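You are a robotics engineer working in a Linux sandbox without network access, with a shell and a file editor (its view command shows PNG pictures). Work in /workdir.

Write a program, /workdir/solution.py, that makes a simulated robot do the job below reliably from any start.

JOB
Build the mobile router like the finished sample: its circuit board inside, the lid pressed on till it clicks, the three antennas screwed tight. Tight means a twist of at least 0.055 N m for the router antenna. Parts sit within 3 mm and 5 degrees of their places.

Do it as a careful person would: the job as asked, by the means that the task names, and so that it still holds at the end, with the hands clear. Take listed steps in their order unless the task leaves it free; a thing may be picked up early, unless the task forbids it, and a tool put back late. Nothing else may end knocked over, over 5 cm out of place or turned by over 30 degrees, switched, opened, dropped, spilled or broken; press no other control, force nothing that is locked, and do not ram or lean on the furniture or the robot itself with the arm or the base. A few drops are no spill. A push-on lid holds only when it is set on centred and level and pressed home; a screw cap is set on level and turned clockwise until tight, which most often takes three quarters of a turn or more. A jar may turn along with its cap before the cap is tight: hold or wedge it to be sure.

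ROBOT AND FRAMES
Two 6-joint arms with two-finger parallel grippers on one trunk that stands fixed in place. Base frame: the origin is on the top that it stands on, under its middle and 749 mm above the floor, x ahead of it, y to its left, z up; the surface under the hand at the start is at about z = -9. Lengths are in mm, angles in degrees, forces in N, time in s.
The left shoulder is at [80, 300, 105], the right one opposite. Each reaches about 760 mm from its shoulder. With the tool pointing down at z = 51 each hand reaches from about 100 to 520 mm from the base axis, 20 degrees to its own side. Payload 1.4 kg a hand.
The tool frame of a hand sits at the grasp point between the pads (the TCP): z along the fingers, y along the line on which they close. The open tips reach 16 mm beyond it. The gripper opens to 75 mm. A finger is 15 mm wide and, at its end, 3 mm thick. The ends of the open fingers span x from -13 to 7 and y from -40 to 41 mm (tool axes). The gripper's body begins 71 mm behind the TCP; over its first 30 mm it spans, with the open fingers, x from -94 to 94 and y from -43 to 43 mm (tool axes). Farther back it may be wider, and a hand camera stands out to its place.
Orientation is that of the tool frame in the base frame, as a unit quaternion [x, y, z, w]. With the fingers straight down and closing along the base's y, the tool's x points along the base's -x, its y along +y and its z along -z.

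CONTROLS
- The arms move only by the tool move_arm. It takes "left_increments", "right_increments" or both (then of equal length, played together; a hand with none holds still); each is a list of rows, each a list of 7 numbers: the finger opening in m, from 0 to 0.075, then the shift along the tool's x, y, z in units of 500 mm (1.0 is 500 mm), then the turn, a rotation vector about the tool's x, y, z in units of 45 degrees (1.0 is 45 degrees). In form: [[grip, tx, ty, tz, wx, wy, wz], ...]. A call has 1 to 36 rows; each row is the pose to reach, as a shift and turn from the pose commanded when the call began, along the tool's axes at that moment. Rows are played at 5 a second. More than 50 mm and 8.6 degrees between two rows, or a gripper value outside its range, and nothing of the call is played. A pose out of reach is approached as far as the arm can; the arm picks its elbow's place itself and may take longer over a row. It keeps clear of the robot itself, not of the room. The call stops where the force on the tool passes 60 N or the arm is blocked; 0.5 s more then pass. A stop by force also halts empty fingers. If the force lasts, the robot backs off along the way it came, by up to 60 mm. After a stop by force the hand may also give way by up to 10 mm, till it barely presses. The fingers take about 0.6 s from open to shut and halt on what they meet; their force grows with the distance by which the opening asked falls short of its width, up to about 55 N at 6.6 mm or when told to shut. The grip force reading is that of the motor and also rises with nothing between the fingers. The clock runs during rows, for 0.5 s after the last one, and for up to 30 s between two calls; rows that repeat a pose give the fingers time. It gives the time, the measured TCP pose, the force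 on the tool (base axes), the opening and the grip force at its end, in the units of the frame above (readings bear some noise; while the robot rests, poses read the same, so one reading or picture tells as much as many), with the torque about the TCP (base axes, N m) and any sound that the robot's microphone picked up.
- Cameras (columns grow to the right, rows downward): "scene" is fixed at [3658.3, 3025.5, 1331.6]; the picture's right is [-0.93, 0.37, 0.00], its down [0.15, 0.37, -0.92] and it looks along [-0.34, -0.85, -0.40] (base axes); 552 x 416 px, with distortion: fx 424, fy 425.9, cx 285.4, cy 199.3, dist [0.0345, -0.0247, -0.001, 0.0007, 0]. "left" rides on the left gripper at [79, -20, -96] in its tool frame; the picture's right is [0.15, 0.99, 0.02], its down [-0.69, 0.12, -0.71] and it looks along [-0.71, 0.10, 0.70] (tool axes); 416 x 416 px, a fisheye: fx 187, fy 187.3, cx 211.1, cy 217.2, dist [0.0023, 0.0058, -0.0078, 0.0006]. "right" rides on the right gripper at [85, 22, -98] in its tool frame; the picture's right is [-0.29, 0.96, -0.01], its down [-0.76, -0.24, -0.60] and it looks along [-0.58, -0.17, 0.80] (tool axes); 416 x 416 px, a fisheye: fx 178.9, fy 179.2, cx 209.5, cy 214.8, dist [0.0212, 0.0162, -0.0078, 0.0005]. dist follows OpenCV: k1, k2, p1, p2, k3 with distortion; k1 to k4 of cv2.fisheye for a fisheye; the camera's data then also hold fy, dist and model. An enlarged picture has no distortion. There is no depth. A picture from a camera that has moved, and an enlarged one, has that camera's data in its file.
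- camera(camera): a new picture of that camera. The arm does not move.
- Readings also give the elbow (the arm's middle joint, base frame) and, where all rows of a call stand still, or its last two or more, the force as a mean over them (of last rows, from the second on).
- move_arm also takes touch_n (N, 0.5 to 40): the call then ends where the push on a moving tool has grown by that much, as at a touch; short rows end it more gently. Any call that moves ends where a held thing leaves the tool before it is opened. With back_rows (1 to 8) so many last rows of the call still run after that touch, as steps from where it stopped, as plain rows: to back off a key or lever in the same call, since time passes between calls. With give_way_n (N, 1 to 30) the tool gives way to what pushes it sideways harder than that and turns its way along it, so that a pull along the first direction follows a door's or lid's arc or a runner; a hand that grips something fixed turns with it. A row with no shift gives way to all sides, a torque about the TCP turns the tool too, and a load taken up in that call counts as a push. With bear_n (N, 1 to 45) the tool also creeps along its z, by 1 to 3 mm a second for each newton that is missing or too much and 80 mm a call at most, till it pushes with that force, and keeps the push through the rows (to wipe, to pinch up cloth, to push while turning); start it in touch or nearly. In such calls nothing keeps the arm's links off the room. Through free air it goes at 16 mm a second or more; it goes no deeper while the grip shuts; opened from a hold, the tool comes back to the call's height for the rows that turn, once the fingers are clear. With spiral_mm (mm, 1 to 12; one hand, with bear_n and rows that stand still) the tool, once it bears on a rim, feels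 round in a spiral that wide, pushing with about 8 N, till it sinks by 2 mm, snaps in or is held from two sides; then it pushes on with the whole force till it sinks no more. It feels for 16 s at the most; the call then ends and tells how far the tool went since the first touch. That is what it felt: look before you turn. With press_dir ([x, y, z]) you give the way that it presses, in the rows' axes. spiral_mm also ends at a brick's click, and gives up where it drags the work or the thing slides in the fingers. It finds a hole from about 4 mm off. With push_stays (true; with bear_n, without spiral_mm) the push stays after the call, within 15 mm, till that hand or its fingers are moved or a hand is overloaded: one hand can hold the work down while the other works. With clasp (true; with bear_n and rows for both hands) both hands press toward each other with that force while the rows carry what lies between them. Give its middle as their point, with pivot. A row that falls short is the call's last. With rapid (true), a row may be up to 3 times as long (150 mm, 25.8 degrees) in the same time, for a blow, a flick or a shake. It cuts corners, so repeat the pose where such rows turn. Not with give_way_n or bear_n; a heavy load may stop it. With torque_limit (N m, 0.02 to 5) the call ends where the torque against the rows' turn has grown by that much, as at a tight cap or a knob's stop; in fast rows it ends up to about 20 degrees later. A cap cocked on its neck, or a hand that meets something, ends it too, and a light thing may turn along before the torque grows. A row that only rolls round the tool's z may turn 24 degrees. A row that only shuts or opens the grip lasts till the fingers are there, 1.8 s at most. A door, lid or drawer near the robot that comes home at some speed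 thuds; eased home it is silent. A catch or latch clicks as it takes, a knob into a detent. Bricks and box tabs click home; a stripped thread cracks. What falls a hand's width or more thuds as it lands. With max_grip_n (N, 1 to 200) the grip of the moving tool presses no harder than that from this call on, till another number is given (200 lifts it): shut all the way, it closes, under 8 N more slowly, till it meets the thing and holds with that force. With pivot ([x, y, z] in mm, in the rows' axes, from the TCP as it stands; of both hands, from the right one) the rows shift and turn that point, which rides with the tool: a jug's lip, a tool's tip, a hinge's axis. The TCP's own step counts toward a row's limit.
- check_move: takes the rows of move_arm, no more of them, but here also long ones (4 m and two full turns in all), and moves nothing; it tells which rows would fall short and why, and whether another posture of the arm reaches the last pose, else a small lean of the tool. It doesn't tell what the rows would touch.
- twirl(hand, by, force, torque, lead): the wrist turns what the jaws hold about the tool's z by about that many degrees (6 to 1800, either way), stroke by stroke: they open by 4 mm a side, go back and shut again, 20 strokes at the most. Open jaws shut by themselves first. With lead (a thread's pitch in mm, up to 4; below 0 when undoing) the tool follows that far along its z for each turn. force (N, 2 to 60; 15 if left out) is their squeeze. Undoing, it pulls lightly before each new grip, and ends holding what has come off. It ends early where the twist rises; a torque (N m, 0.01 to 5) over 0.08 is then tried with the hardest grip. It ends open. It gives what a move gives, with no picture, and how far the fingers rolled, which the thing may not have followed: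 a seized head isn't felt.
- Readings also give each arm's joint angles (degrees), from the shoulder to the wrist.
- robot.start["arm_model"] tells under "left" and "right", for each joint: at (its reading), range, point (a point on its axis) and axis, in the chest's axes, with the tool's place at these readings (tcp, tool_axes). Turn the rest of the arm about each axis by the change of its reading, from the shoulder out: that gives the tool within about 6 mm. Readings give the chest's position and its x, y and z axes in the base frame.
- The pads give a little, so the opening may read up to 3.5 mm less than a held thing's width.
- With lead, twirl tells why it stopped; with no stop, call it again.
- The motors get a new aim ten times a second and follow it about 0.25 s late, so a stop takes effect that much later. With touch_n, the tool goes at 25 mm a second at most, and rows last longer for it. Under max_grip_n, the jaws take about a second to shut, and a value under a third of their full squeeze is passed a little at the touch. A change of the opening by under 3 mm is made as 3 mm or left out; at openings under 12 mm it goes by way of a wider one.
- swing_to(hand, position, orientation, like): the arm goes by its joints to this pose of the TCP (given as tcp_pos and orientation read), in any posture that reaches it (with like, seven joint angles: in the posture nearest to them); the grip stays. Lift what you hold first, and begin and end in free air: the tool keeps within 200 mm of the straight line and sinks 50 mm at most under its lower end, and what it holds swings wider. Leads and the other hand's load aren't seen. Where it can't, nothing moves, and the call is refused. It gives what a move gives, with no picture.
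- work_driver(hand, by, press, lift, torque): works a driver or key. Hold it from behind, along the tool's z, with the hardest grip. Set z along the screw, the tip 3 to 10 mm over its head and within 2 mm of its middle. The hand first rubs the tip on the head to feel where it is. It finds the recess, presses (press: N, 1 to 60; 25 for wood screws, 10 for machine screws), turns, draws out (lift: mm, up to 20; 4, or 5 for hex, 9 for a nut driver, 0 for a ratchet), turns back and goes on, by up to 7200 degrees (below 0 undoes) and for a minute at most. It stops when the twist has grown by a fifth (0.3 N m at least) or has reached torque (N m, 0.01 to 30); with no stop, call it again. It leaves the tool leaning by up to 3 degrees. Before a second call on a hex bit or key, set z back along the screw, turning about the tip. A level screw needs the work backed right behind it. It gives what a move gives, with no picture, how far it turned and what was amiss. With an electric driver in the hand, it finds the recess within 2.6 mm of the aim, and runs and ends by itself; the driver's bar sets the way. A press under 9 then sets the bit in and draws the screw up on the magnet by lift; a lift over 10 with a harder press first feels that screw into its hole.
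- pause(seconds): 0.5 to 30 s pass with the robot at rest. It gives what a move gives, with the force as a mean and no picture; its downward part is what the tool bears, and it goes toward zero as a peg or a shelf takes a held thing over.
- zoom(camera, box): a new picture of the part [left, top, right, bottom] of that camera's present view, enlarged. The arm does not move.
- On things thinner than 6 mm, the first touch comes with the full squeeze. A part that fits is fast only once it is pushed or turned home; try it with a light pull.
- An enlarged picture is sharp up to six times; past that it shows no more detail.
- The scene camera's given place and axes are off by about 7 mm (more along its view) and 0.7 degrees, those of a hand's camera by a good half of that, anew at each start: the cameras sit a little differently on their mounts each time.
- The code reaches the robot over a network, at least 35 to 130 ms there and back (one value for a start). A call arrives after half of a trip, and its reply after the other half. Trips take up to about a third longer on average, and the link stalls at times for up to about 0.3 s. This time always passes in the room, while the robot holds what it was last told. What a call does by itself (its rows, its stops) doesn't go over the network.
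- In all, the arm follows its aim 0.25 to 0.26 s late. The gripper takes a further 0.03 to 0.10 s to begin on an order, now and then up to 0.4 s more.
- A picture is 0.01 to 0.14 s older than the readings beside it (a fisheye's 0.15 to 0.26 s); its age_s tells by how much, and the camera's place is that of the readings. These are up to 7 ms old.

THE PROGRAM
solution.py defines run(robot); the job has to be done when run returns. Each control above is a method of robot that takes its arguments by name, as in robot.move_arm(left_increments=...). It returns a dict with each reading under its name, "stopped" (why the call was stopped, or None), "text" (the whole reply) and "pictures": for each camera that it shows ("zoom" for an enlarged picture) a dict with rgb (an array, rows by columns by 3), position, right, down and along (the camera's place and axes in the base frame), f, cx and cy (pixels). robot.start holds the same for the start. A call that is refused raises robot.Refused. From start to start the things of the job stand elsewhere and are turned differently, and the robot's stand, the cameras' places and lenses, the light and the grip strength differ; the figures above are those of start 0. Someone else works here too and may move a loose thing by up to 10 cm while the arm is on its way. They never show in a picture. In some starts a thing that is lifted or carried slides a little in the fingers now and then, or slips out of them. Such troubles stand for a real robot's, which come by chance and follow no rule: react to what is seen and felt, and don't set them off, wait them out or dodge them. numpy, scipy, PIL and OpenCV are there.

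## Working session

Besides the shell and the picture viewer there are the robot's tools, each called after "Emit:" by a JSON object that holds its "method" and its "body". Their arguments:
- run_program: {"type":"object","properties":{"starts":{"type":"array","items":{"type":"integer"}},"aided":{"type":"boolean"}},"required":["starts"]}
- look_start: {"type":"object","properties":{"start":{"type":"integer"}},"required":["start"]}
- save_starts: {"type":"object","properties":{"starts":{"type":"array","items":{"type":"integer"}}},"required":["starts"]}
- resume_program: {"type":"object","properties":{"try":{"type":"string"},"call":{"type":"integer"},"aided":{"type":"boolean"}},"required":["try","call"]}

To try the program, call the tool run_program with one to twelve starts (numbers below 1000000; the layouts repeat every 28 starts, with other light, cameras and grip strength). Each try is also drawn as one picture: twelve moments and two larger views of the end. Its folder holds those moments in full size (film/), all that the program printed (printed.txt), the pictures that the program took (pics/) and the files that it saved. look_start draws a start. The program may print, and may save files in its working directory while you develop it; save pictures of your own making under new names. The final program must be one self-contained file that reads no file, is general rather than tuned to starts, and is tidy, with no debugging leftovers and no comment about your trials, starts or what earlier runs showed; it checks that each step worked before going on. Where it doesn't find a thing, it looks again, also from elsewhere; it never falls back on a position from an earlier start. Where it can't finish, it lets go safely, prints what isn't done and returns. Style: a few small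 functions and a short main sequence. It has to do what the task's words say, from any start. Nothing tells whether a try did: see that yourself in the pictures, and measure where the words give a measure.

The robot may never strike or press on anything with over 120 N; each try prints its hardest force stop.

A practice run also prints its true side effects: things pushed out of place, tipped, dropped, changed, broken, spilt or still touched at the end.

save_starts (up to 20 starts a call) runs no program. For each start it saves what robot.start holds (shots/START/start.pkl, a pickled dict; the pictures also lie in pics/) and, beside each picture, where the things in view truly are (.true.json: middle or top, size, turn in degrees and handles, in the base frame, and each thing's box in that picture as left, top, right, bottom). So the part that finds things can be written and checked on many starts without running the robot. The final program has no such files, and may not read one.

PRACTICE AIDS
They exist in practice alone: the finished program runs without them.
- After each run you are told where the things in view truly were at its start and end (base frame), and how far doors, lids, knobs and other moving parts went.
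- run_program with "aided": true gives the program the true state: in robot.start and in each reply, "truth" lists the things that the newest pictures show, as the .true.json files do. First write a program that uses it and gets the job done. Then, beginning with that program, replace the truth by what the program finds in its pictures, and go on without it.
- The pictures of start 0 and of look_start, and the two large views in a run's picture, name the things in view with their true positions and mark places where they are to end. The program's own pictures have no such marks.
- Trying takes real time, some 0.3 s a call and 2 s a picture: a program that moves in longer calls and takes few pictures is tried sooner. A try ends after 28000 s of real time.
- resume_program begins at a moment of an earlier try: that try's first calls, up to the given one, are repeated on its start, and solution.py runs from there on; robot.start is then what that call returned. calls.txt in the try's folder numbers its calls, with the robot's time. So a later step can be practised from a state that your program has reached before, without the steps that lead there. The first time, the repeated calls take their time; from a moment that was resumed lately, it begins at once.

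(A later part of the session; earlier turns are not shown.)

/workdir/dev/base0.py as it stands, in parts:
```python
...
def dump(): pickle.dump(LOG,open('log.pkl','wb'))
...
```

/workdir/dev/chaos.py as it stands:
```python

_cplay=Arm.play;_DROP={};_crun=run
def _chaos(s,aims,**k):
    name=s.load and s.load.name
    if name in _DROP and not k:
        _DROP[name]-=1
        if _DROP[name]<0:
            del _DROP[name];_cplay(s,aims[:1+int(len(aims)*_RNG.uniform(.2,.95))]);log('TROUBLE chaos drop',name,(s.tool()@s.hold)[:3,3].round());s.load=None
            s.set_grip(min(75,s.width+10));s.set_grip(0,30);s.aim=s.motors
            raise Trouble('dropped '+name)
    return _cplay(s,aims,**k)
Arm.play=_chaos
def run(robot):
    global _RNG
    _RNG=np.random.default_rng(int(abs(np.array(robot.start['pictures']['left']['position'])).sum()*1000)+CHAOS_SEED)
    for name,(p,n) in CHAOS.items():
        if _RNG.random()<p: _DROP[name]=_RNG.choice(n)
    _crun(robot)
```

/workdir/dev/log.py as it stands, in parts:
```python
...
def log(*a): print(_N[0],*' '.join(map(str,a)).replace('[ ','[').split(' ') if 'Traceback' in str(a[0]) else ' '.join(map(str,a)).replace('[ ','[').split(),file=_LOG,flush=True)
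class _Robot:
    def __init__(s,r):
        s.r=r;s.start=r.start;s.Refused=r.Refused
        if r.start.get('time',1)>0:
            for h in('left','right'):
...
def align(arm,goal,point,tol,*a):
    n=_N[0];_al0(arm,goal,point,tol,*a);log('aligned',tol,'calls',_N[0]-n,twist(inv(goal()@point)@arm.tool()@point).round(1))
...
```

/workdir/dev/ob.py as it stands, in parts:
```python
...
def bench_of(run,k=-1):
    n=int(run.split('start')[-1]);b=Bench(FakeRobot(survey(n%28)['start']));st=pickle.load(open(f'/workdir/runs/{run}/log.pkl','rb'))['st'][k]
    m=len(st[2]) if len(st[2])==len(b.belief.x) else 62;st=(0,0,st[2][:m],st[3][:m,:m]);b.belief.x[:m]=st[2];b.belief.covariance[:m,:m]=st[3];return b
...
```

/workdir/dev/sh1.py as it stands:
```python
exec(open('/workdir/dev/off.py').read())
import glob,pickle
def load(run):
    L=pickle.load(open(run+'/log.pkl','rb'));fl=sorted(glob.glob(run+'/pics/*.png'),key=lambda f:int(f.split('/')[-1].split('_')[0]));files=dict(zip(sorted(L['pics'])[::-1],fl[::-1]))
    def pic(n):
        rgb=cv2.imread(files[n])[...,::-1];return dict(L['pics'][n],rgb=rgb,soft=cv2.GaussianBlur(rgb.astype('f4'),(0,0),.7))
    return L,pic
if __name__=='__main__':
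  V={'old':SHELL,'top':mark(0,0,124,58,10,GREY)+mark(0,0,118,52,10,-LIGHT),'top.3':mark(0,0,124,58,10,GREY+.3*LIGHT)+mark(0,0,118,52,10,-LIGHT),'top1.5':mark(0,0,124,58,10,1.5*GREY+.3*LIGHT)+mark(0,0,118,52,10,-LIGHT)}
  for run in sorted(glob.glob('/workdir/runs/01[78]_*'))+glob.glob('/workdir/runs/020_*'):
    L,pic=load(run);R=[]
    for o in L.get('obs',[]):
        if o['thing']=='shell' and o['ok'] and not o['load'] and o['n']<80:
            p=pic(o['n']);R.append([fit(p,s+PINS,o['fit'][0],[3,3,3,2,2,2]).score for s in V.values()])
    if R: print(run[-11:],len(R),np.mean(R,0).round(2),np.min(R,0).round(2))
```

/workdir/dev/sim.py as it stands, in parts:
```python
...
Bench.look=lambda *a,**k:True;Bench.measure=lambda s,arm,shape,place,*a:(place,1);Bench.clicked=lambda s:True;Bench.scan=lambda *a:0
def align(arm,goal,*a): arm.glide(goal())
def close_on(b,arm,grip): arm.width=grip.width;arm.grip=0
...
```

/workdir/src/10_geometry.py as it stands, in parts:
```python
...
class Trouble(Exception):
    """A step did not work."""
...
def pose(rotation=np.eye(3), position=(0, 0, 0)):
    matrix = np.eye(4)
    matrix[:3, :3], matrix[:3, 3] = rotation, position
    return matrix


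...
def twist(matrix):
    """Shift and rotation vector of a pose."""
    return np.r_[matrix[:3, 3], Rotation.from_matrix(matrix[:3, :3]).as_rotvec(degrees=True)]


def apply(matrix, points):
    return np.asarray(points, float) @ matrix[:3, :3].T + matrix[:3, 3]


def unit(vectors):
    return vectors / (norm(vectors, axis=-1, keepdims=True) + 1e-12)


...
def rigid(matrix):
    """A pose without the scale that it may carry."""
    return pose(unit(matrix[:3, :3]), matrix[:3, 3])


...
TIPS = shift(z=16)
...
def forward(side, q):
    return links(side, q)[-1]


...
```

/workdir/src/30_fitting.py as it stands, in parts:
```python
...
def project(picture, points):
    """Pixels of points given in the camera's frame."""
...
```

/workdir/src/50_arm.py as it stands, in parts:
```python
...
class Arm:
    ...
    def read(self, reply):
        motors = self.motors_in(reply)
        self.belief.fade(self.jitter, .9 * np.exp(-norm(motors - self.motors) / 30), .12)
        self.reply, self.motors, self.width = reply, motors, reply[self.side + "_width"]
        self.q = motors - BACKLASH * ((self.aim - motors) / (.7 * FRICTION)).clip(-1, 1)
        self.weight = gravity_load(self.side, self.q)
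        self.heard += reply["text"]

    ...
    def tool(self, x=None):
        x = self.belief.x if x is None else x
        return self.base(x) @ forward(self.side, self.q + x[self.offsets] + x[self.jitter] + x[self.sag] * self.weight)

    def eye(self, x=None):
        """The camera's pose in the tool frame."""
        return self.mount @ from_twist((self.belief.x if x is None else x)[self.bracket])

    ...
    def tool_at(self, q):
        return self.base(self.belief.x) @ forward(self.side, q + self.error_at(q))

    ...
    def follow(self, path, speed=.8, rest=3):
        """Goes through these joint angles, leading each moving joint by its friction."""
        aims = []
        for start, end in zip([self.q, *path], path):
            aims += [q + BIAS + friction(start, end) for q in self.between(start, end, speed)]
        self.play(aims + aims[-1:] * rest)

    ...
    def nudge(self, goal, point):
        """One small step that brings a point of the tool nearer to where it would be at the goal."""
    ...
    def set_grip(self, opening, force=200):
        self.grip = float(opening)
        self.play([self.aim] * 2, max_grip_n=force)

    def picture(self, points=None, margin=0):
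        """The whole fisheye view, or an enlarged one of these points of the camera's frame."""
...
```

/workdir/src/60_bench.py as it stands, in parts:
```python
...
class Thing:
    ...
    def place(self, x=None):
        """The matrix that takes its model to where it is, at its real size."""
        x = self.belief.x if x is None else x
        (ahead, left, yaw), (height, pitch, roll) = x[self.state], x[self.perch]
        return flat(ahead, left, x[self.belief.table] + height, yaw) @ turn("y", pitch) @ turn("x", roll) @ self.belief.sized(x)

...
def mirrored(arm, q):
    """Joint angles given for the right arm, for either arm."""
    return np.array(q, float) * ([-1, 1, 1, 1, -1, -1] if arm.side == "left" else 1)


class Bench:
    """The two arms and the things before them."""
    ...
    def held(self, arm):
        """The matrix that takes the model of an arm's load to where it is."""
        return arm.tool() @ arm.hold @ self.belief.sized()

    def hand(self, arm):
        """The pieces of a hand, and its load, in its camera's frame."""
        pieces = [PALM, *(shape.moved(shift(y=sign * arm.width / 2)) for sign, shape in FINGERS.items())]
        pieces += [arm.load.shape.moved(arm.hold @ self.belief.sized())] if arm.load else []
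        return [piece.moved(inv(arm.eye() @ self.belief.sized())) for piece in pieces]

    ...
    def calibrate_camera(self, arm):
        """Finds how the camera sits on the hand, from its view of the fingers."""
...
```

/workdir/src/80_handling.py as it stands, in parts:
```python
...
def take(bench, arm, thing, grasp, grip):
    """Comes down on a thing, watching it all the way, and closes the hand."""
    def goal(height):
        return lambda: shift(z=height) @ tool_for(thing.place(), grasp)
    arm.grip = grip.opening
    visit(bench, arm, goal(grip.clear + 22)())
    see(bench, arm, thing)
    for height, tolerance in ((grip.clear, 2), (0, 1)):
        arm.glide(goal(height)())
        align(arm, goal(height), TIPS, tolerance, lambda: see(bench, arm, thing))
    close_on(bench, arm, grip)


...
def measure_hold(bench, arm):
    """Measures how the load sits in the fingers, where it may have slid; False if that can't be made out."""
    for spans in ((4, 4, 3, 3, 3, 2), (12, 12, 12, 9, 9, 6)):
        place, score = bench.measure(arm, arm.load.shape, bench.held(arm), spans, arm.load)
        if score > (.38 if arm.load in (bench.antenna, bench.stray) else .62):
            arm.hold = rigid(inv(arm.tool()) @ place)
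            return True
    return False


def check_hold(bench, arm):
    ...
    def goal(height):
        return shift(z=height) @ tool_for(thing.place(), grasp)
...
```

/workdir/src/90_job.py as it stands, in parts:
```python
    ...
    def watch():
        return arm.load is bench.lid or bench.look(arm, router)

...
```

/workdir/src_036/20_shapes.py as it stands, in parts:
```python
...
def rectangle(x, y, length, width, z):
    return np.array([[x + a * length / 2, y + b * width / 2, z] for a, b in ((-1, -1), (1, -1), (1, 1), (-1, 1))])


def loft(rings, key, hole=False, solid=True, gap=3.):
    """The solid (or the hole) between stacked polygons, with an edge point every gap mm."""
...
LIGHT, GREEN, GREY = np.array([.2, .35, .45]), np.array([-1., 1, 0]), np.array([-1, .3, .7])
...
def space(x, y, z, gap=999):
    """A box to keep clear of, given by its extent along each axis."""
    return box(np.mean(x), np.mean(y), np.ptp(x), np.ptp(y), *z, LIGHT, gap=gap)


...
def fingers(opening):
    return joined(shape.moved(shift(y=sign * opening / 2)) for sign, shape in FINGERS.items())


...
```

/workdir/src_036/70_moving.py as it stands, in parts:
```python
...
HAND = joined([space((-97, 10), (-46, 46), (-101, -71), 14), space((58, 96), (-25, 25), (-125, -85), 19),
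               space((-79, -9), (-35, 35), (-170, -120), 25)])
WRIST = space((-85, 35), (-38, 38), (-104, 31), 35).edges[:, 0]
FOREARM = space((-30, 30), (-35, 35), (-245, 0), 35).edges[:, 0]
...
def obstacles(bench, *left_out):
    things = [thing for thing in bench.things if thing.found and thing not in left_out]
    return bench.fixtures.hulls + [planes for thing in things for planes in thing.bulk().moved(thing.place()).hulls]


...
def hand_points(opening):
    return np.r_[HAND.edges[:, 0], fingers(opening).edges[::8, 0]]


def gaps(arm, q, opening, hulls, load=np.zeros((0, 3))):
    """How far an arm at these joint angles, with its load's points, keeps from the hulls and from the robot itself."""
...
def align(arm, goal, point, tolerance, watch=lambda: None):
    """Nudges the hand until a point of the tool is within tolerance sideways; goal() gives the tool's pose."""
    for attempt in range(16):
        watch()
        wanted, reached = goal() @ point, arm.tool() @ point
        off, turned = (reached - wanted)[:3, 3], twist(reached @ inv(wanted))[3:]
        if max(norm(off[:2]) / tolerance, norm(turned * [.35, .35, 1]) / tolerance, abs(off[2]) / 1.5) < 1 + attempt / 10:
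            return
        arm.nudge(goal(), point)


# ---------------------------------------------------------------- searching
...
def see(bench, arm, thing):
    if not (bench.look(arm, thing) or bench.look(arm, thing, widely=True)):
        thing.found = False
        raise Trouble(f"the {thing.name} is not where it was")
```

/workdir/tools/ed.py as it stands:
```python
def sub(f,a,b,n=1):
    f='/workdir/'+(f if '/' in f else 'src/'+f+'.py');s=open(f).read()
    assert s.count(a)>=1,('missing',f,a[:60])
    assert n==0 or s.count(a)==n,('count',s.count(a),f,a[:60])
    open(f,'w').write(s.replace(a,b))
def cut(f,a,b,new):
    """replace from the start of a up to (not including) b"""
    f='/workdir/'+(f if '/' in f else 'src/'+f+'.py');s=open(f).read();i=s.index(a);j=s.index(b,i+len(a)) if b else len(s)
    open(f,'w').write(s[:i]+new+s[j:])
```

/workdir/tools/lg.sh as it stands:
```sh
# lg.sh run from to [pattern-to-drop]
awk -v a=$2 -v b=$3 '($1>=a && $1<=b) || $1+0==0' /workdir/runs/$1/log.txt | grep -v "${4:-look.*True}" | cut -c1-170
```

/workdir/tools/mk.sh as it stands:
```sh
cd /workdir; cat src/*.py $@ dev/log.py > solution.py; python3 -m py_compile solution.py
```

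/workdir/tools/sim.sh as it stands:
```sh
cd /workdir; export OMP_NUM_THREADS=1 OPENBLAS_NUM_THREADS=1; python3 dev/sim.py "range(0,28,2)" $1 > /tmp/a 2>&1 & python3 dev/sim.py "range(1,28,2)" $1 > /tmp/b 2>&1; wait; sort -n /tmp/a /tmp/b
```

Emit:
{"method": "run_program", "body": {"starts": [40,47,48,49,50,51,52,53,54,55,56,57]}}

```text
start 40: the program ran to its end; ended at 1024 s after 821 calls; force stops 0; side effects: none; picture: runs/038_start40/film.png
truly, at the start (base frame, mm): router bottom shell middle [161.0, 222.0, 18.0], turned -98.0 degrees; router circuit board middle [282.0, -86.0, 7.0], turned -129.0 degrees; router lid middle [351.0, 168.0, 8.0], turned -28.0 degrees; router antenna middle [463.0, 360.0, 45.0], turned 132.0 degrees; router antenna middle [443.0, 319.0, 45.0], turned -38.0 degrees; router antenna middle [422.0, 278.0, 45.0], turned 68.0 degrees; antenna holder middle [443.0, 319.0, 11.0], turned -117.0 degrees
truly, at the end (base frame, mm): router bottom shell middle [198.0, 127.0, 18.0], turned -134.0 degrees; router circuit board middle [199.0, 128.0, 13.0], turned -134.0 degrees; router lid middle [198.0, 127.0, 20.0], turned -134.0 degrees; router antenna middle [178.0, 86.0, 72.0], turned 169.0 degrees; router antenna middle [208.0, 118.0, 72.0], turned -32.0 degrees; router antenna middle [238.0, 149.0, 72.0], turned 62.0 degrees; antenna holder middle [444.0, 319.0, 11.0], turned -117.0 degrees
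The router is built.

start 47: the program ran to its end; ended at 1182 s after 985 calls; force stops 0; side effects: none; picture: runs/038_start47/film.png
truly, at the start (base frame, mm): router bottom shell middle [300.0, -209.0, 15.0], turned -7.0 degrees; router lid middle [363.0, 88.0, 4.0], turned -63.0 degrees; antenna holder middle [198.0, 124.0, 7.0], turned -35.0 degrees
truly, at the end (base frame, mm): router bottom shell middle [242.0, -41.0, 15.0], turned -3.0 degrees; router circuit board middle [242.0, -41.0, 10.0], turned -3.0 degrees; router lid middle [242.0, -41.0, 17.0], turned -3.0 degrees; router antenna middle [286.0, -29.0, 69.0], turned -179.0 degrees; router antenna middle [200.0, -24.0, 69.0], turned 148.0 degrees; router antenna middle [243.0, -27.0, 69.0], turned -31.0 degrees; antenna holder middle [202.0, 122.0, 7.0], turned -34.0 degrees
The router is built.

start 48: the program ran to its end; ended at 1070 s after 1021 calls; force stops 0; side effects: none; picture: runs/038_start48/film.png
truly, at the start (base frame, mm): router bottom shell middle [287.0, -5.0, 16.0], turned 161.0 degrees; router circuit board middle [299.0, -169.0, 5.0], turned -61.0 degrees; antenna holder middle [234.0, 131.0, 9.0], turned -88.0 degrees
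truly, at the end (base frame, mm): router bottom shell middle [179.0, -5.0, 16.0], turned 108.0 degrees; router circuit board middle [180.0, -4.0, 11.0], turned 108.0 degrees; router lid middle [179.0, -5.0, 18.0], turned 107.0 degrees; router antenna middle [179.0, -48.0, 67.0], turned -137.0 degrees; router antenna middle [166.0, -9.0, 67.0], turned 109.0 degrees; router antenna middle [154.0, 30.0, 67.0], turned 89.0 degrees; antenna holder middle [235.0, 130.0, 9.0], turned -88.0 degrees
The router is built.

start 49: the program ran to its end; ended at 461 s after 661 calls; force stops 0; side effects: none; picture: runs/038_start49/film.png
truly, at the start (base frame, mm): router bottom shell middle [343.0, -67.0, 17.0], turned -178.0 degrees; router lid middle [404.0, 33.0, 8.0], turned -4.0 degrees; router antenna middle [238.0, 153.0, 41.0], turned 125.0 degrees; router antenna middle [254.0, 114.0, 41.0], turned -147.0 degrees; router antenna middle [270.0, 76.0, 41.0], turned -141.0 degrees; antenna holder middle [254.0, 114.0, 10.0], turned -68.0 degrees
truly, at the end (base frame, mm): router bottom shell middle [343.0, -67.0, 17.0], turned -178.0 degrees; router circuit board middle [174.0, 76.0, 7.0], turned 108.0 degrees; router lid middle [404.0, 33.0, 8.0], turned -4.0 degrees; router antenna middle [240.0, 154.0, 41.0], turned 129.0 degrees; router antenna middle [257.0, 116.0, 41.0], turned -146.0 degrees; router antenna middle [275.0, 78.0, 41.0], turned -147.0 degrees; antenna holder middle [257.0, 117.0, 10.0], turned -65.0 degrees
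insert_board: the board has slid to the finger tips
insert_board: the board has slid to the finger tips
insert_board: the board has slid to the finger tips
insert_board: the board has slid to the finger tips
insert_board: the board has slid to the finger tips
insert_board: the board has slid to the finger tips
insert_board: the board has slid to the finger tips
insert_board: the board has slid to the finger tips
Not done: insert_board, lay_lid_on, press_lid, make_room_to_screw, set_antenna, tighten, set_antenna, tighten, set_antenna, tighten

start 50: the program ran to its end; ended at 1115 s after 939 calls; force stops 0; side effects: none; picture: runs/038_start50/film.png
truly, at the start (base frame, mm): router bottom shell middle [271.0, 78.0, 12.0], turned 19.0 degrees; router lid middle [336.0, -178.0, 2.0], turned 23.0 degrees; antenna holder middle [158.0, 100.0, 4.0], turned -95.0 degrees
truly, at the end (base frame, mm): router bottom shell middle [261.0, 53.0, 12.0], turned -72.0 degrees; router circuit board middle [262.0, 53.0, 7.0], turned -71.0 degrees; router lid middle [261.0, 53.0, 13.0], turned -72.0 degrees; router antenna middle [287.0, 19.0, 62.0], turned 139.0 degrees; router antenna middle [274.0, 57.0, 62.0], turned 16.0 degrees; router antenna middle [262.0, 96.0, 62.0], turned -92.0 degrees; antenna holder middle [159.0, 98.0, 4.0], turned -96.0 degrees
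The router is built.

start 51: the program ran to its end; ended at 979 s after 843 calls; force stops 0; side effects: none; picture: runs/038_start51/film.png
truly, at the start (base frame, mm): router bottom shell middle [300.0, -11.0, 15.0], turned -125.0 degrees; router circuit board middle [219.0, -224.0, 4.0], turned -73.0 degrees; router lid middle [327.0, -269.0, 4.0], turned -78.0 degrees; router antenna middle [249.0, 232.0, 40.0], turned -34.0 degrees; router antenna middle [246.0, 187.0, 40.0], turned 134.0 degrees; router antenna middle [242.0, 142.0, 40.0], turned 67.0 degrees; antenna holder middle [246.0, 187.0, 7.0], turned -94.0 degrees
truly, at the end (base frame, mm): router bottom shell middle [228.0, 29.0, 15.0], turned -173.0 degrees; router lid middle [228.0, 29.0, 16.0], turned -173.0 degrees; router antenna middle [271.0, 20.0, 67.0], turned 134.0 degrees; router antenna middle [230.0, 15.0, 67.0], turned -87.0 degrees; router antenna middle [188.0, 10.0, 67.0], turned 57.0 degrees; antenna holder middle [246.0, 186.0, 7.0], turned -94.0 degrees
insert_board: the board is not where it was
The router is built.

start 52: the program ran to its end; ended at 999 s after 829 calls; force stops 0; side effects: none; picture: runs/038_start52/film.png
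truly, at the start (base frame, mm): router bottom shell middle [147.0, -124.0, 20.0], turned -107.0 degrees; router circuit board middle [331.0, -334.0, 9.0], turned -31.0 degrees; router lid middle [279.0, -35.0, 9.0], turned 109.0 degrees; antenna holder middle [192.0, 129.0, 12.0], turned -117.0 degrees
truly, at the end (base frame, mm): router bottom shell middle [193.0, -32.0, 20.0], turned -26.0 degrees; router circuit board middle [193.0, -32.0, 15.0], turned -26.0 degrees; router lid middle [193.0, -32.0, 22.0], turned -26.0 degrees; router antenna middle [238.0, -38.0, 74.0], turned 97.0 degrees; router antenna middle [199.0, -19.0, 74.0], turned 175.0 degrees; router antenna middle [160.0, 0.0, 74.0], turned 158.0 degrees; antenna holder middle [194.0, 127.0, 12.0], turned -117.0 degrees
The router is built.

start 53: the program ran to its end; ended at 1058 s after 813 calls; force stops 0; side effects: none; picture: runs/038_start53/film.png
truly, at the start (base frame, mm): 
truly, at the end (base frame, mm): 
The router is built.

start 54: the program ran to its end; ended at 1017 s after 920 calls; force stops 0; side effects: none; picture: runs/038_start54/film.png
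truly, at the start (base frame, mm): router bottom shell middle [241.0, -26.0, 14.0], turned 28.0 degrees; router circuit board middle [360.0, -195.0, 3.0], turned 11.0 degrees; router antenna middle [262.0, 203.0, 39.0], turned -1.0 degrees; router antenna middle [266.0, 158.0, 39.0], turned 139.0 degrees; router antenna middle [270.0, 113.0, 39.0], turned -2.0 degrees; antenna holder middle [266.0, 158.0, 6.0], turned -85.0 degrees; price card middle [488.0, 716.0, 155.0], turned 137.0 degrees
truly, at the end (base frame, mm): router bottom shell middle [241.0, -27.0, 14.0], turned 28.0 degrees; router circuit board middle [241.0, -27.0, 9.0], turned 28.0 degrees; router lid middle [241.0, -27.0, 15.0], turned 28.0 degrees; router antenna middle [271.0, 5.0, 66.0], turned -153.0 degrees; router antenna middle [197.0, -34.0, 66.0], turned -27.0 degrees; router antenna middle [234.0, -14.0, 66.0], turned -153.0 degrees; antenna holder middle [267.0, 157.0, 6.0], turned -86.0 degrees
The router is built.

start 55: the program ran to its end; ended at 1103 s after 1168 calls; force stops 0; side effects: none; picture: runs/038_start55/film.png
truly, at the start (base frame, mm): router bottom shell middle [315.0, 13.0, 13.0], turned -71.0 degrees; router circuit board middle [384.0, -240.0, 2.0], turned 80.0 degrees; router lid middle [250.0, -127.0, 2.0], turned 34.0 degrees; antenna holder middle [109.0, 58.0, 5.0], turned -53.0 degrees
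truly, at the end (base frame, mm): router bottom shell middle [281.0, 39.0, 13.0], turned -110.0 degrees; router circuit board middle [281.0, 40.0, 8.0], turned -110.0 degrees; router lid middle [281.0, 39.0, 14.0], turned -110.0 degrees; router antenna middle [280.0, -5.0, 64.0], turned 28.0 degrees; router antenna middle [294.0, 35.0, 64.0], turned 36.0 degrees; router antenna middle [308.0, 74.0, 64.0], turned 86.0 degrees; antenna holder middle [110.0, 56.0, 5.0], turned -53.0 degrees
lay_lid_on: the lid is not where it was
The router is built.

start 56: the program ran to its end; ended at 1157 s after 1058 calls; force stops 0; side effects: none; picture: runs/038_start56/film.png
truly, at the start (base frame, mm): router bottom shell middle [111.0, -151.0, 11.0], turned 12.0 degrees; router circuit board middle [277.0, -19.0, 0.0], turned 51.0 degrees; router lid middle [420.0, -294.0, 1.0], turned -87.0 degrees; antenna holder middle [207.0, 168.0, 4.0], turned -123.0 degrees
truly, at the end (base frame, mm): router bottom shell middle [200.0, -53.0, 11.0], turned -14.0 degrees; router lid middle [200.0, -53.0, 13.0], turned -14.0 degrees; router antenna middle [203.0, -39.0, 64.0], turned 38.0 degrees; router antenna middle [245.0, -49.0, 64.0], turned 116.0 degrees; router antenna middle [162.0, -29.0, 64.0], turned -58.0 degrees; antenna holder middle [210.0, 166.0, 4.0], turned -123.0 degrees
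insert_board: the shell is not where it was
lay_lid_on: the lid has slid to the finger tips
The router is built.

start 57: the program ran to its end; ended at 1272 s after 1095 calls; force stops 0; side effects: none; picture: runs/038_start57/film.png
truly, at the start (base frame, mm): router bottom shell middle [348.0, 45.0, 20.0], turned 139.0 degrees; router circuit board middle [213.0, -168.0, 9.0], turned -164.0 degrees; router lid middle [408.0, -130.0, 9.0], turned -40.0 degrees; antenna holder middle [86.0, 83.0, 12.0], turned -80.0 degrees
truly, at the end (base frame, mm): router bottom shell middle [302.0, 53.0, 20.0], turned 23.0 degrees; router circuit board middle [301.0, 54.0, 15.0], turned 23.0 degrees; router lid middle [302.0, 53.0, 22.0], turned 23.0 degrees; router antenna middle [256.0, 50.0, 74.0], turned 149.0 degrees; router antenna middle [336.0, 84.0, 74.0], turned 120.0 degrees; router antenna middle [296.0, 67.0, 74.0], turned -112.0 degrees; antenna holder middle [86.0, 79.0, 12.0], turned -80.0 degrees
insert_board: the board sits askew in the fingers
lay_lid_on: the lid is not where it was
The router is built.
```

```bash
cd /workdir && python3 tools/sum.py 038 2 | cut -c1-130; sh tools/lg.sh 038_start49 60 230 | grep -v 'aligned 2' | head -30
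```

```text
40 calls 821 dips 5 unaligned 0 moves 1 free 7 low l0.99 h0.94 b0.72 s0.76 m0.71 l1046:[25,22][16,22] l1042:[30,24][17,22] l1040:[
47 calls 985 dips 5 unaligned 0 moves 1 free 10 low s0.92 l0.69 h0.91 b0.91 s0.75 m0.72 l1336:[24,22][12,19] l1336:[12,22][19,24] 
     140 slid 0.84 [ 2  3  0 -1  0]
     202 slid 0.96 [ 0 -1 -3  0  3]
48 calls 1021 dips 5 unaligned 0 moves 2 free 11 low s0.81 h0.90 l0.99 s0.81 b0.86 m0.79 l1158:[8,14][7,17,12] l1156:[4,14][10,20,
49 calls 661 dips 0 unaligned 8 moves 8 free 0 low s0.93 b0.85 h0.87 s0.67 m0.91
     105 TROUBLE the board has slid to the finger tips
     179 TROUBLE the board has slid to the finger tips
50 calls 939 dips 5 unaligned 0 moves 0 free 7 low s0.84 b0.78 h0.86 s0.76 l1.00 m0.69 l1354:[15,14][11,14,10,16,15] l1322:[16,13]
51 calls 843 dips 6 unaligned 0 moves 1 free 8 low s0.83 s0.77 h0.86 l0.98 b0.93 m0.81 l994:[12,23][14,19] l998:[16,26][17,22] l99
     71 TROUBLE the board is not where it was
52 calls 829 dips 5 unaligned 0 moves 2 free 9 low s0.80 l0.98 h0.90 b0.89 s0.65 m0.77 l948:[16,23][15,22] l926:[5,10][8,7,11,23] 
     93 slid 0.81 [ 4 -2 -7  0 -1]
     161 slid 0.95 [-1  0 -2  0  4]
53 calls 813 dips 5 unaligned 0 moves 2 free 8 low s0.80 h0.88 s0.79 b0.90 l1.00 m0.78 l1044:[18,26][17,22] l1038:[13,19][22,24] r
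54 calls 920 dips 6 unaligned 0 moves 0 free 6 low s0.84 l0.90 s0.76 h0.92 b0.82 m0.71 r960:[21,22][15,16] r960:[26,23][26,25] l96
55 calls 1168 dips 5 unaligned 1 moves 1 free 9 low s0.85 l0.92 s0.71 h0.88 b0.84 m0.75 l1136:[15,20][18,20] l1130:[3,5][8,10,9,10
     127 slid 0.83 [ 0 -1 -3 -5  0]
     237 TROUBLE the lid is not where it was
56 calls 1058 dips 5 unaligned 1 moves 3 free 6 low s0.86 h0.94 b0.76 l1.00 s0.57 m0.29 l1096:[15,25][13,22] l1096:[15,39][31,42] 
     92 TROUBLE the shell is not where it was
     106 slid 0.37 [ 0 -1 -1 -4  0]
57 calls 1095 dips 6 unaligned 0 moves 2 free 7 low s0.80 s0.57 h0.75 l0.97 b0.67 m0.46 l1312:[11,18][27,24] l1316:[30,49][40,43] 
     127 TROUBLE the board sits askew in the fingers
     191 TROUBLE the lid is not where it was
63 >> pick ['board']
101 aligned 1 calls 32 [-2.3 1.3 -8.2 0.5 -0.6 -0.1]
105 measure 0.93 [-0.2 -1. 0.7 -0.3 -0. -0.1]
105 TROUBLE the board has slid to the finger tips
105 >> recover []
110 >> put_aside ['right']
110 >> set_down ['right']
112 measure 0.93 [-0. -0. -0. 0. 0. 0.]
124 >> insert_board []
124 sample [389 290 -85] board [159 72 108] lid [392 35 -4] holder [241 115 113] shell [331 -66 -177] scale [0.93 -1.65]
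136 >> pick ['board']
175 aligned 1 calls 32 [-2.6 1. -6.6 0.5 -0.3 0. ]
179 measure 0.93 [1.7 -0.2 0.6 -0.2 0.1 -0.2]
179 TROUBLE the board has slid to the finger tips
179 >> recover []
184 >> put_aside ['right']
184 >> set_down ['right']
186 measure 0.93 [-0. 0. -0. 0. -0. 0.]
198 >> insert_board []
198 sample [389 290 -85] board [161 73 108] lid [392 35 -4] holder [241 114 113] shell [331 -66 -177] scale [0.93 -2.43]
214 >> pick ['board']
```

```bash
cd /workdir && cat > dev/t.py <<'E'
exec(open('/workdir/dev/ob.py').read())
run='038_start49';L=pickle.load(open(f'runs/{run}/log.pkl','rb'));st=L['st']
k=[i for i,s in enumerate(st) if s[0]=='recover'][0]
b=bench_of(run,k)
for t in b.things: t.found=True
arm=b.arms[1];H=obstacles(b,b.board)
for m in [m for m in L['mov'] if 63<m['n']<102][:7]:
    T=arm.tool_at(m['q']);print(m['n'],m['q'].round(),(m['aims'][-1]-m['q']).round(1),(T@TIPS)[:3,3].round(),np.round(gaps(arm,m['q'],42,H)))
print('antenna tops in tool frame',apply(inv(T)@b.holder.place(),[(x,0,86) for x in(-45,0,45)]).round(), arm.eye()[:3,3].round())
E
python3 dev/t.py; python3 tools/show.py 038_start49 2 0.9 69r 99; cp v/t.jpg v/a.jpg; cat tools/cat2.py; ls runs/038_start49/film
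```

```text
65 [67. 34. 72. 71. -5. 52.] [ 0.2  1.  -1.  -0.1 -0.5  0.9] [169.  87.  55.] [36. 55.]
67 [68. 35. 78. 65. -5. 53.] [ 0.   1.3  0.3 -0.3  0.   0.8] [167.  82.  24.] [24. 59.]
69 [68. 35. 80. 62. -4. 53.] [-0.3  1.7  1.6 -1.  -1.   0.5] [169.  85.  14.] [20. 52.]
71 [68. 35. 80. 62. -4. 54.] [-0.2  2.4 -0.2  0.9 -1.4  0.2] [168.  86.  14.] [20. 51.]
73 [68. 35. 79. 63. -4. 54.] [-0.   2.3  0.   0.4 -1.8 -0.7] [166.  83.  14.] [23. 50.]
75 [68. 35. 79. 63. -4. 53.] [-0.2  2.5 -0.1 -0.7 -1.8 -0.8] [165.  83.  15.] [24. 49.]
77 [68. 35. 79. 63. -4. 53.] [ 0.1  2.4 -0.1 -0.8 -1.5  0. ] [165.  83.  14.] [23. 50.]
antenna tops in tool frame [[-87. -36. -47.]
 [-83.   6. -47.]
 [-80.  47. -47.]] [  80.   17. -100.]
import cv2,numpy as np
a,b=cv2.imread('/workdir/v/a.jpg'),cv2.imread('/workdir/v/t.jpg');w=max(a.shape[0],b.shape[0]);p=lambda x:np.pad(x,((0,w-x.shape[0]),(0,0),(0,0)));t=lambda x:x[:,:np.nonzero(x.max((0,2))>20)[0][-1]+1];cv2.imwrite('/workdir/v/t.jpg',np.concatenate([p(t(a)),p(t(b))],1))
00_0s.png
01_22s.png
02_49s.png
03_74s.png
04_100s.png
05_127s.png
06_162s.png
07_201s.png
08_248s.png
09_307s.png
10_380s.png
11_461s.pngTraceback (most recent call last):
  File "/workdir/tools/show.py", line 17, in <module>
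    cv2.imwrite('/workdir/v/t.jpg',grid(ims,cols),[cv2.IMWRITE_JPEG_QUALITY,92])
                                   ~~~~^^^^^^^^^^
  File "/workdir/tools/plot.py", line 20, in grid
    return np.vstack([np.hstack(ims[i:i+cols]) for i in range(0,len(ims),cols)])
           ~~~~~~~~~^^^^^^^^^^^^^^^^^^^^^^^^^^^^^^^^^^^^^^^^^^^^^^^^^^^^^^^^^^^^
    return _nx.concatenate(arrs, 0, dtype=dtype, casting=casting)
           ~~~~~~~~~~~~~~~^^^^^^^^^^^^^^^^^^^^^^^^^^^^^^^^^^^^^^^
ValueError: need at least one array to concatenate
cp: cannot stat 'v/t.jpg': No such file or directory
```

View /workdir/v/t.jpg

```text
The path /workdir/v/t.jpg does not exist. Please provide a valid path.
```

```bash
cd /workdir && python3 tools/show.py 038_start49 3 0.9 68r 70r 100r 105r; ls runs/038_start49/pics | sed -n 30,60p | tr '\n' ' '; python3 - <<'E'
import pickle
L=pickle.load(open('/workdir/runs/038_start49/log.pkl','rb'));print([n for n,p in L['pics'].items() if p.get('model')=='fisheye'][9:16])
E
```

```text
025_left.png 026_zoom.json 026_zoom.png 027_zoom.json 027_zoom.png 030_left.json 030_left.png 031_zoom.json 031_zoom.png 032_zoom.json 032_zoom.png 034_left.json 034_left.png 035_zoom.json 035_zoom.png 036_zoom.json 036_zoom.png 040_right.json 040_right.png 043_right.json 043_right.png 044_zoom.json 044_zoom.png 046_right.json 046_right.png 047_zoom.json 047_zoom.png 048_zoom.json 048_zoom.png 049_zoom.json 049_zoom.png [48, 109, 121, 183, 195, 261, 273]
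```

View /workdir/v/t.jpg

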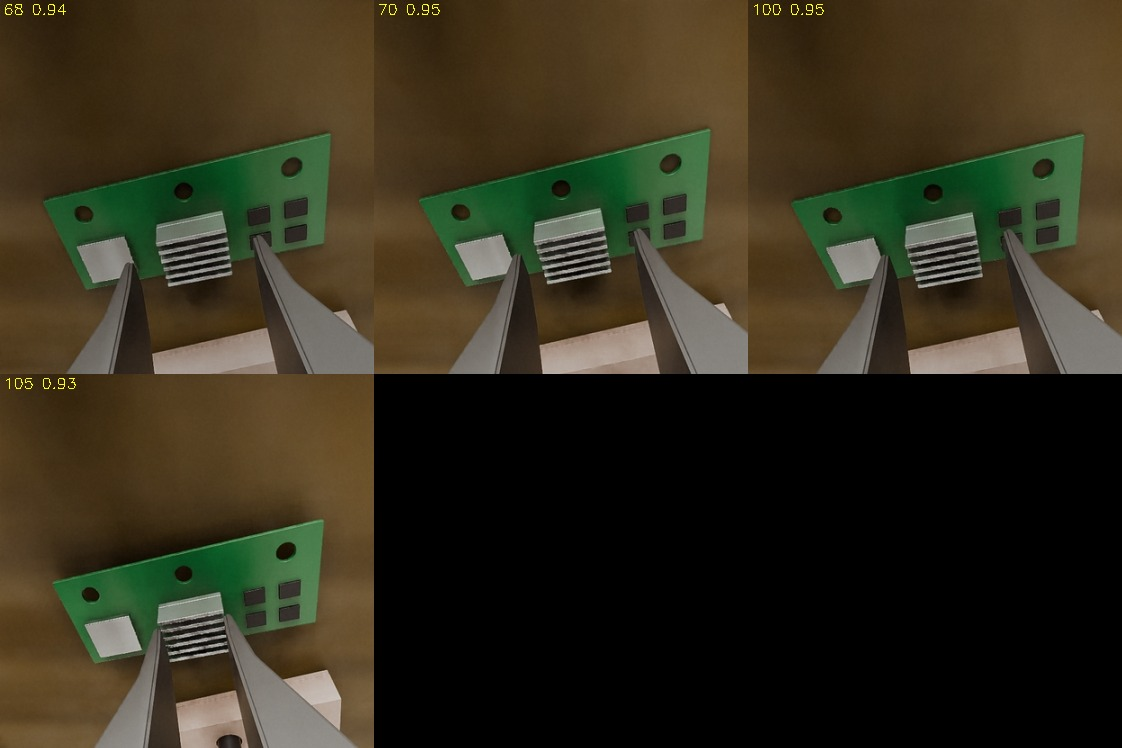

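```bash
cd /workdir && cat > dev/e39.py <<'E'
def run(robot):
    b=Bench(robot);l,r=b.arms
    for a in b.arms: a.follow([a.q-(0,10,0,0,0,0),mirrored(a,(-5,-25,118,84,0,0))]);b.calibrate_camera(a)
    l.follow([np.array([-10,-25,75,70,0,0.])]);out=[]
    r.set_grip(42)
    for roll in(90,0,-90):
        r.follow([np.array([38,-10,150,-50,0,roll*1.])])
        target=apply(r.tool(),(-35,0,-70))
        def cost(q):
            C=forward('left',q)@l.eye();p=apply(inv(C),target);v=unit(C[:3,3]-target)
            return abs(norm(p)-290)/100+norm(unit(p)[:2]-(0,-.35))*4+(1-v[2])*6
        rng=np.random.default_rng(0);q=min(rng.uniform((-70,-25,25,30,-50,-100),(-20,30,90,84,50,100),(20000,6)),key=cost)
        l.follow([np.r_[l.q[0],q[1:]],q])
        at=inv(l.tool()@l.eye())@r.tool();p=l.picture(apply(at,hand_points(42)),10);out.append((p,at));log(q,cost(q),inv(at)[:3,3])
    pickle.dump(out,open('hand.pkl','wb'))
E
sh tools/mk.sh dev/e39.py
```

```text
(no output)
```

Emit:
{"method": "run_program", "body": {"starts": [49], "aided": true}}

```text
start 49: the program ran to its end; ended at 52 s after 25 calls; force stops 0; side effects: none; picture: runs/039_start49/film.png
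truly, at the start (base frame, mm): router bottom shell middle [343.0, -67.0, 17.0], turned -178.0 degrees; router lid middle [404.0, 33.0, 8.0], turned -4.0 degrees; router antenna middle [238.0, 153.0, 41.0], turned 125.0 degrees; router antenna middle [254.0, 114.0, 41.0], turned -147.0 degrees; router antenna middle [270.0, 76.0, 41.0], turned -141.0 degrees; antenna holder middle [254.0, 114.0, 10.0], turned -68.0 degrees
truly, at the end (base frame, mm): router bottom shell middle [343.0, -67.0, 17.0], turned -178.0 degrees; router circuit board middle [174.0, 82.0, 7.0], turned 108.0 degrees; router lid middle [404.0, 33.0, 8.0], turned -4.0 degrees; router antenna middle [238.0, 153.0, 41.0], turned 125.0 degrees; router antenna middle [254.0, 114.0, 41.0], turned -147.0 degrees; router antenna middle [270.0, 76.0, 41.0], turned -141.0 degrees; antenna holder middle [254.0, 114.0, 10.0], turned -68.0 degrees
```

```bash
cd /workdir && cat runs/039_start49/log.txt | cut -c1-200; cat > dev/t.py <<'E'
exec(open('/workdir/dev/ob.py').read())
ims=[]
for p,at in pickle.load(open('runs/039_start49/hand.pkl','rb')):
    im=cv2.cvtColor(((p['rgb']/255.)**.6*255).astype('u1'),cv2.COLOR_RGB2BGR)
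    for q in project(p,apply(at,hand_points(42))): cv2.circle(im,tuple(q.round().astype(int)),1,(255,0,255),-1)
    ims.append(im)
cv2.imwrite('v/t.jpg',np.hstack(ims))
E
python3 dev/t.py
```

```text
17 [-20.22 2.37 75.9 82.61 45.37 -93.58] 1.4236153755606265 [107.4 239.05 -23.07]
21 [-27.52 12.03 68.48 74.67 36.84 -77.69] 1.4068962837772236 [-244.01 121.14 -52.35]
25 [-24.47 12.2 70.73 69.56 45.07 -99.35] 1.4404508186098453 [-133.01 -218.3 -6.36]
25 cpu 4.832824318
```

View /workdir/v/t.jpg

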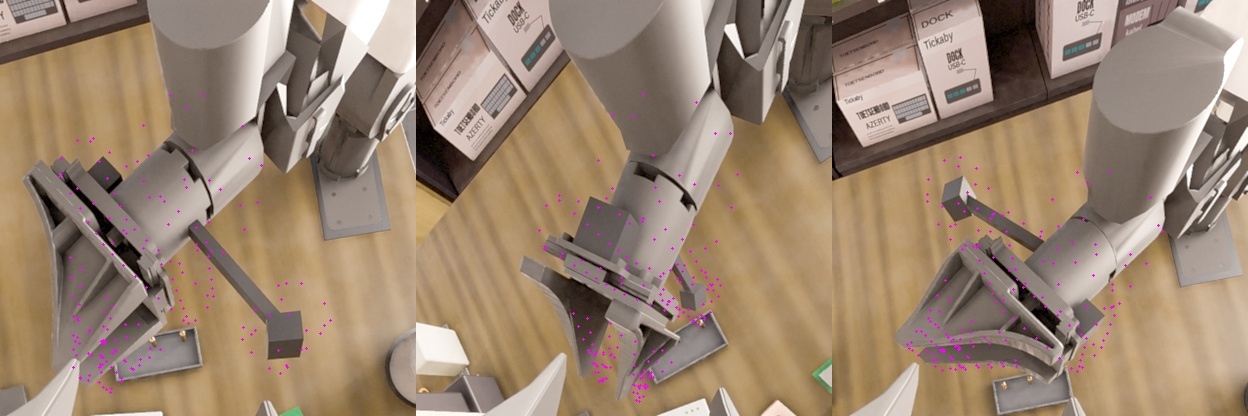

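```bash
cd /workdir && python3 - <<'E'
exec(open('tools/ed.py').read())
sub('70_moving','''    return np.r_[HAND.edges[:, 0], fingers(opening).edges[::8, 0]]
''','''    return np.concatenate([HAND.edges[:, 0]] + [(FIN + (0, opening / 2, 0)) * (1, sign, 1) for sign in (-1, 1)])
''')
sub('70_moving','''WRIST = space(''','''FIN = loft([rectangle(7 - length / 2, width / 2, length, width, z) for z, length, width in
            ((-60, 102, 25), (-40, 78, 20), (-20, 54, 12), (0, 30, 6), (16, 11, 3))], LIGHT, gap=11).edges[:, 0]
WRIST = space(''')
sub('70_moving','''goal() gives the tool's pose."""''','''tells whether it came near.

    goal() gives the tool's pose, which watch() may correct before each step.
    """''')
sub('70_moving','''            return
        arm.nudge(goal(), point)
''','''            return True
        arm.nudge(goal(), point)
    return norm(off) < 4
''')
sub('80_handling','''        align(arm, goal(height), TIPS, tolerance, lambda: see(bench, arm, thing))
''','''        if not align(arm, goal(height), TIPS, tolerance, lambda: see(bench, arm, thing)):
            arm.barred.append(arm.q)
            raise Trouble(f"something keeps the hand from the {thing.name}")
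''')
E
sh tools/mk.sh; timeout 570 sh tools/sim.sh 3
```

```text
0 sh:l TROUBLE something keeps the hand from the shell 1s
1 bo:l TROUBLE something keeps the hand from the board 0s
2 sh:r0.5 TROUBLE something keeps the hand from the shell 4s
3 bo:r TROUBLE something keeps the hand from the board 0s
4 bo:l0.7 TROUBLE something keeps the hand from the board 1s
5 bo:l TROUBLE something keeps the hand from the board 0s
6 sh:r TROUBLE something keeps the hand from the shell 1s
7 sh:r TROUBLE something keeps the hand from the shell 0s
8 sh:r TROUBLE something keeps the hand from the shell 0s
9 TRAVEL0(goal 0) DRAG[43. 25.] sh:r TROUBLE something keeps the hand from the shell 3s
10 bo:r TROUBLE something keeps the hand from the board 0s
11 sh:r TROUBLE something keeps the hand from the shell 0s
12 sh:r0.6 TROUBLE something keeps the hand from the shell 4s
13 sh:l TROUBLE something keeps the hand from the shell 0s
14 bo:r0.5 TROUBLE something keeps the hand from the board 0s
15 bo:r0.8 TROUBLE something keeps the hand from the board 0s
16 sh:l TROUBLE something keeps the hand from the shell 1s
17 TRAVEL0(goal 0) DRAG[ 43. -25.] sh:r TROUBLE something keeps the hand from the shell 2s
18 bo:r TROUBLE something keeps the hand from the board 0s
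19 bo:r0.5 TROUBLE something keeps the hand from the board 0s
20 sh:l TROUBLE something keeps the hand from the shell 0s
21 bo:r0.8 TROUBLE something keeps the hand from the board 0s
22 bo:l TROUBLE something keeps the hand from the board 0s
23 bo:r0.9 TROUBLE something keeps the hand from the board 0s
24 sh:l TROUBLE something keeps the hand from the shell 0s
25 sh:l TROUBLE something keeps the hand from the shell 1s
26 bo:r TROUBLE something keeps the hand from the board 0s
27 sh:l TROUBLE something keeps the hand from the shell 0s
```

```bash
cd /workdir && sed -i 's/^def align(arm,goal,\*a): arm.glide(goal())/def align(arm,goal,*a): arm.glide(goal());return True/' dev/sim.py; timeout 570 sh tools/sim.sh 3 | grep 'TRAV\|TROUB\|!\|0\.[0-4]'
```

```text
0 sh:l >(160,-96) bo:l li:r put0.7 sh:l >(184,-24) ho:l l240 ho:l0.9 l240 ho:l0.9 TRAVEL2(goal 26) l190 16s
9 TRAVEL0(goal 0) DRAG[43. 25.] sh:r >(304,-216) bo:r0.9 sh:r >(328,-216) li:r sh:r0.9 >(208,-48) ho:l0.8 r240 ho:l0.2 l235 ho:l0.4 r235 27s
17 TRAVEL0(goal 0) DRAG[ 43. -25.] sh:r >(352,-96) bo:r0.9 sh:r >(328,-72) li:l0.8 sh:r >(256,0) ho:l l235 ho:l l235 ho:l put0.7 l235 19s
```

```bash
cd /workdir && sh tools/lg.sh 038_start56 76 110 NONE | head -24;  sh tools/lg.sh 038_start57 118 127; grep -h 'stroke' runs/038_start48/log.txt | head -7; python3 tools/show.py 038_start56 4 0.8 90-92 106;cp v/t.jpg v/a.jpg; python3 tools/show.py 038_start57 1 0.8 127; python3 tools/cat2.py
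```

```text
88 >> pick ['shell']
91 look l shell False 0.38/123 [ 99 -150 12] d [0. 0. 0.]
92 look l shell False 0.46/150 [ 99 -150 12] d [0. 0. 0.]
92 TROUBLE the shell is not where it was
92 >> recover []
105 measure 0.34 [-0.5 0.2 -0.7 -1. -0.5 -0.1]
106 measure 0.37 [-0.1 -0.8 -1.3 -4.1 0.1 -0.3]
107 measure 0.34 [-0.8 1.8 -2.3 4.5 -0.5 -0.3]
110 look r lid True 1.00/238 [406 -292 -87] d [0.3 -0.1 0. ]
118 measure 0.59 [-0.1 0.2 -0.1 0.2 -0. -0. ]
119 measure 0.60 [-0.1 0.2 -0. 0.2 -0. -0. ]
120 aligned 0.6 calls 1 [-0.5 -0.4 0.8 -0.1 0.2 -0.3]
122 measure 0.63 [-0.1 0.2 -0.1 -0.1 0. 0.1]
126 measure 0.62 [0.1 -0.2 0.1 0. -0.1 -0.1]
127 measure 0.62 [0.1 -0.2 0.1 0. -0.1 -0.1]
127 TROUBLE the board sits askew in the fingers
127 >> recover []
434 stroke l 232.0 -3 4 4 5 3 5 3 4 4 3 6 2 3 2 3 3 2 0
464 stroke l 228.0 -3 3 4 5 5 3 5 4 2 -1 0 0 3 3 3 0 4
493 stroke l 232.0 -2 -1 2 4 4 7 1 0 -2 2 3 1 2 1 3 0 0 1
524 stroke l 232.0 1 -1 4 3 6 2 1 2 1 1 2 1 2 1 0 1 1 3
555 stroke l 222.0 -1 4 0 4 2 4 -1 1 2 1 1 0 2 2 4 9 8 14
569 stroke l 12.0 7 17 12
653 stroke l 228.0 1 1 0 0 2 2 1 2 3 -1 0 1 1 -1 1 0 -1
```

View /workdir/v/t.jpg

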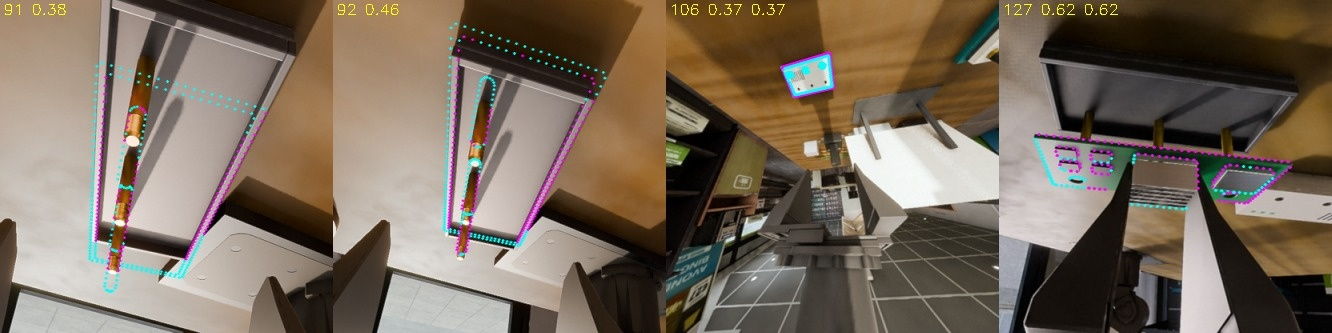

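```bash
cd /workdir && python3 - <<'E'
exec(open('tools/ed.py').read())
sub('80_handling','''            arm.hold = rigid(inv(arm.tool()) @ place)
            return True
    return False
''','''            arm.hold = rigid(inv(arm.tool()) @ place)
            return True
    return score > .48 and abs(twist(inv(place) @ bench.held(arm))).max() < 1  # unmoved, though glare hides some of it
''')
E
echo "CHAOS=dict(board=(.7,[1,1,1,2,3]),lid=(.7,[1,1,1,2,3]),shell=(.4,[1]));CHAOS_SEED=1" > dev/e40.py; sh tools/mk.sh dev/chaos.py dev/e40.py
```

```text
(no output)
```

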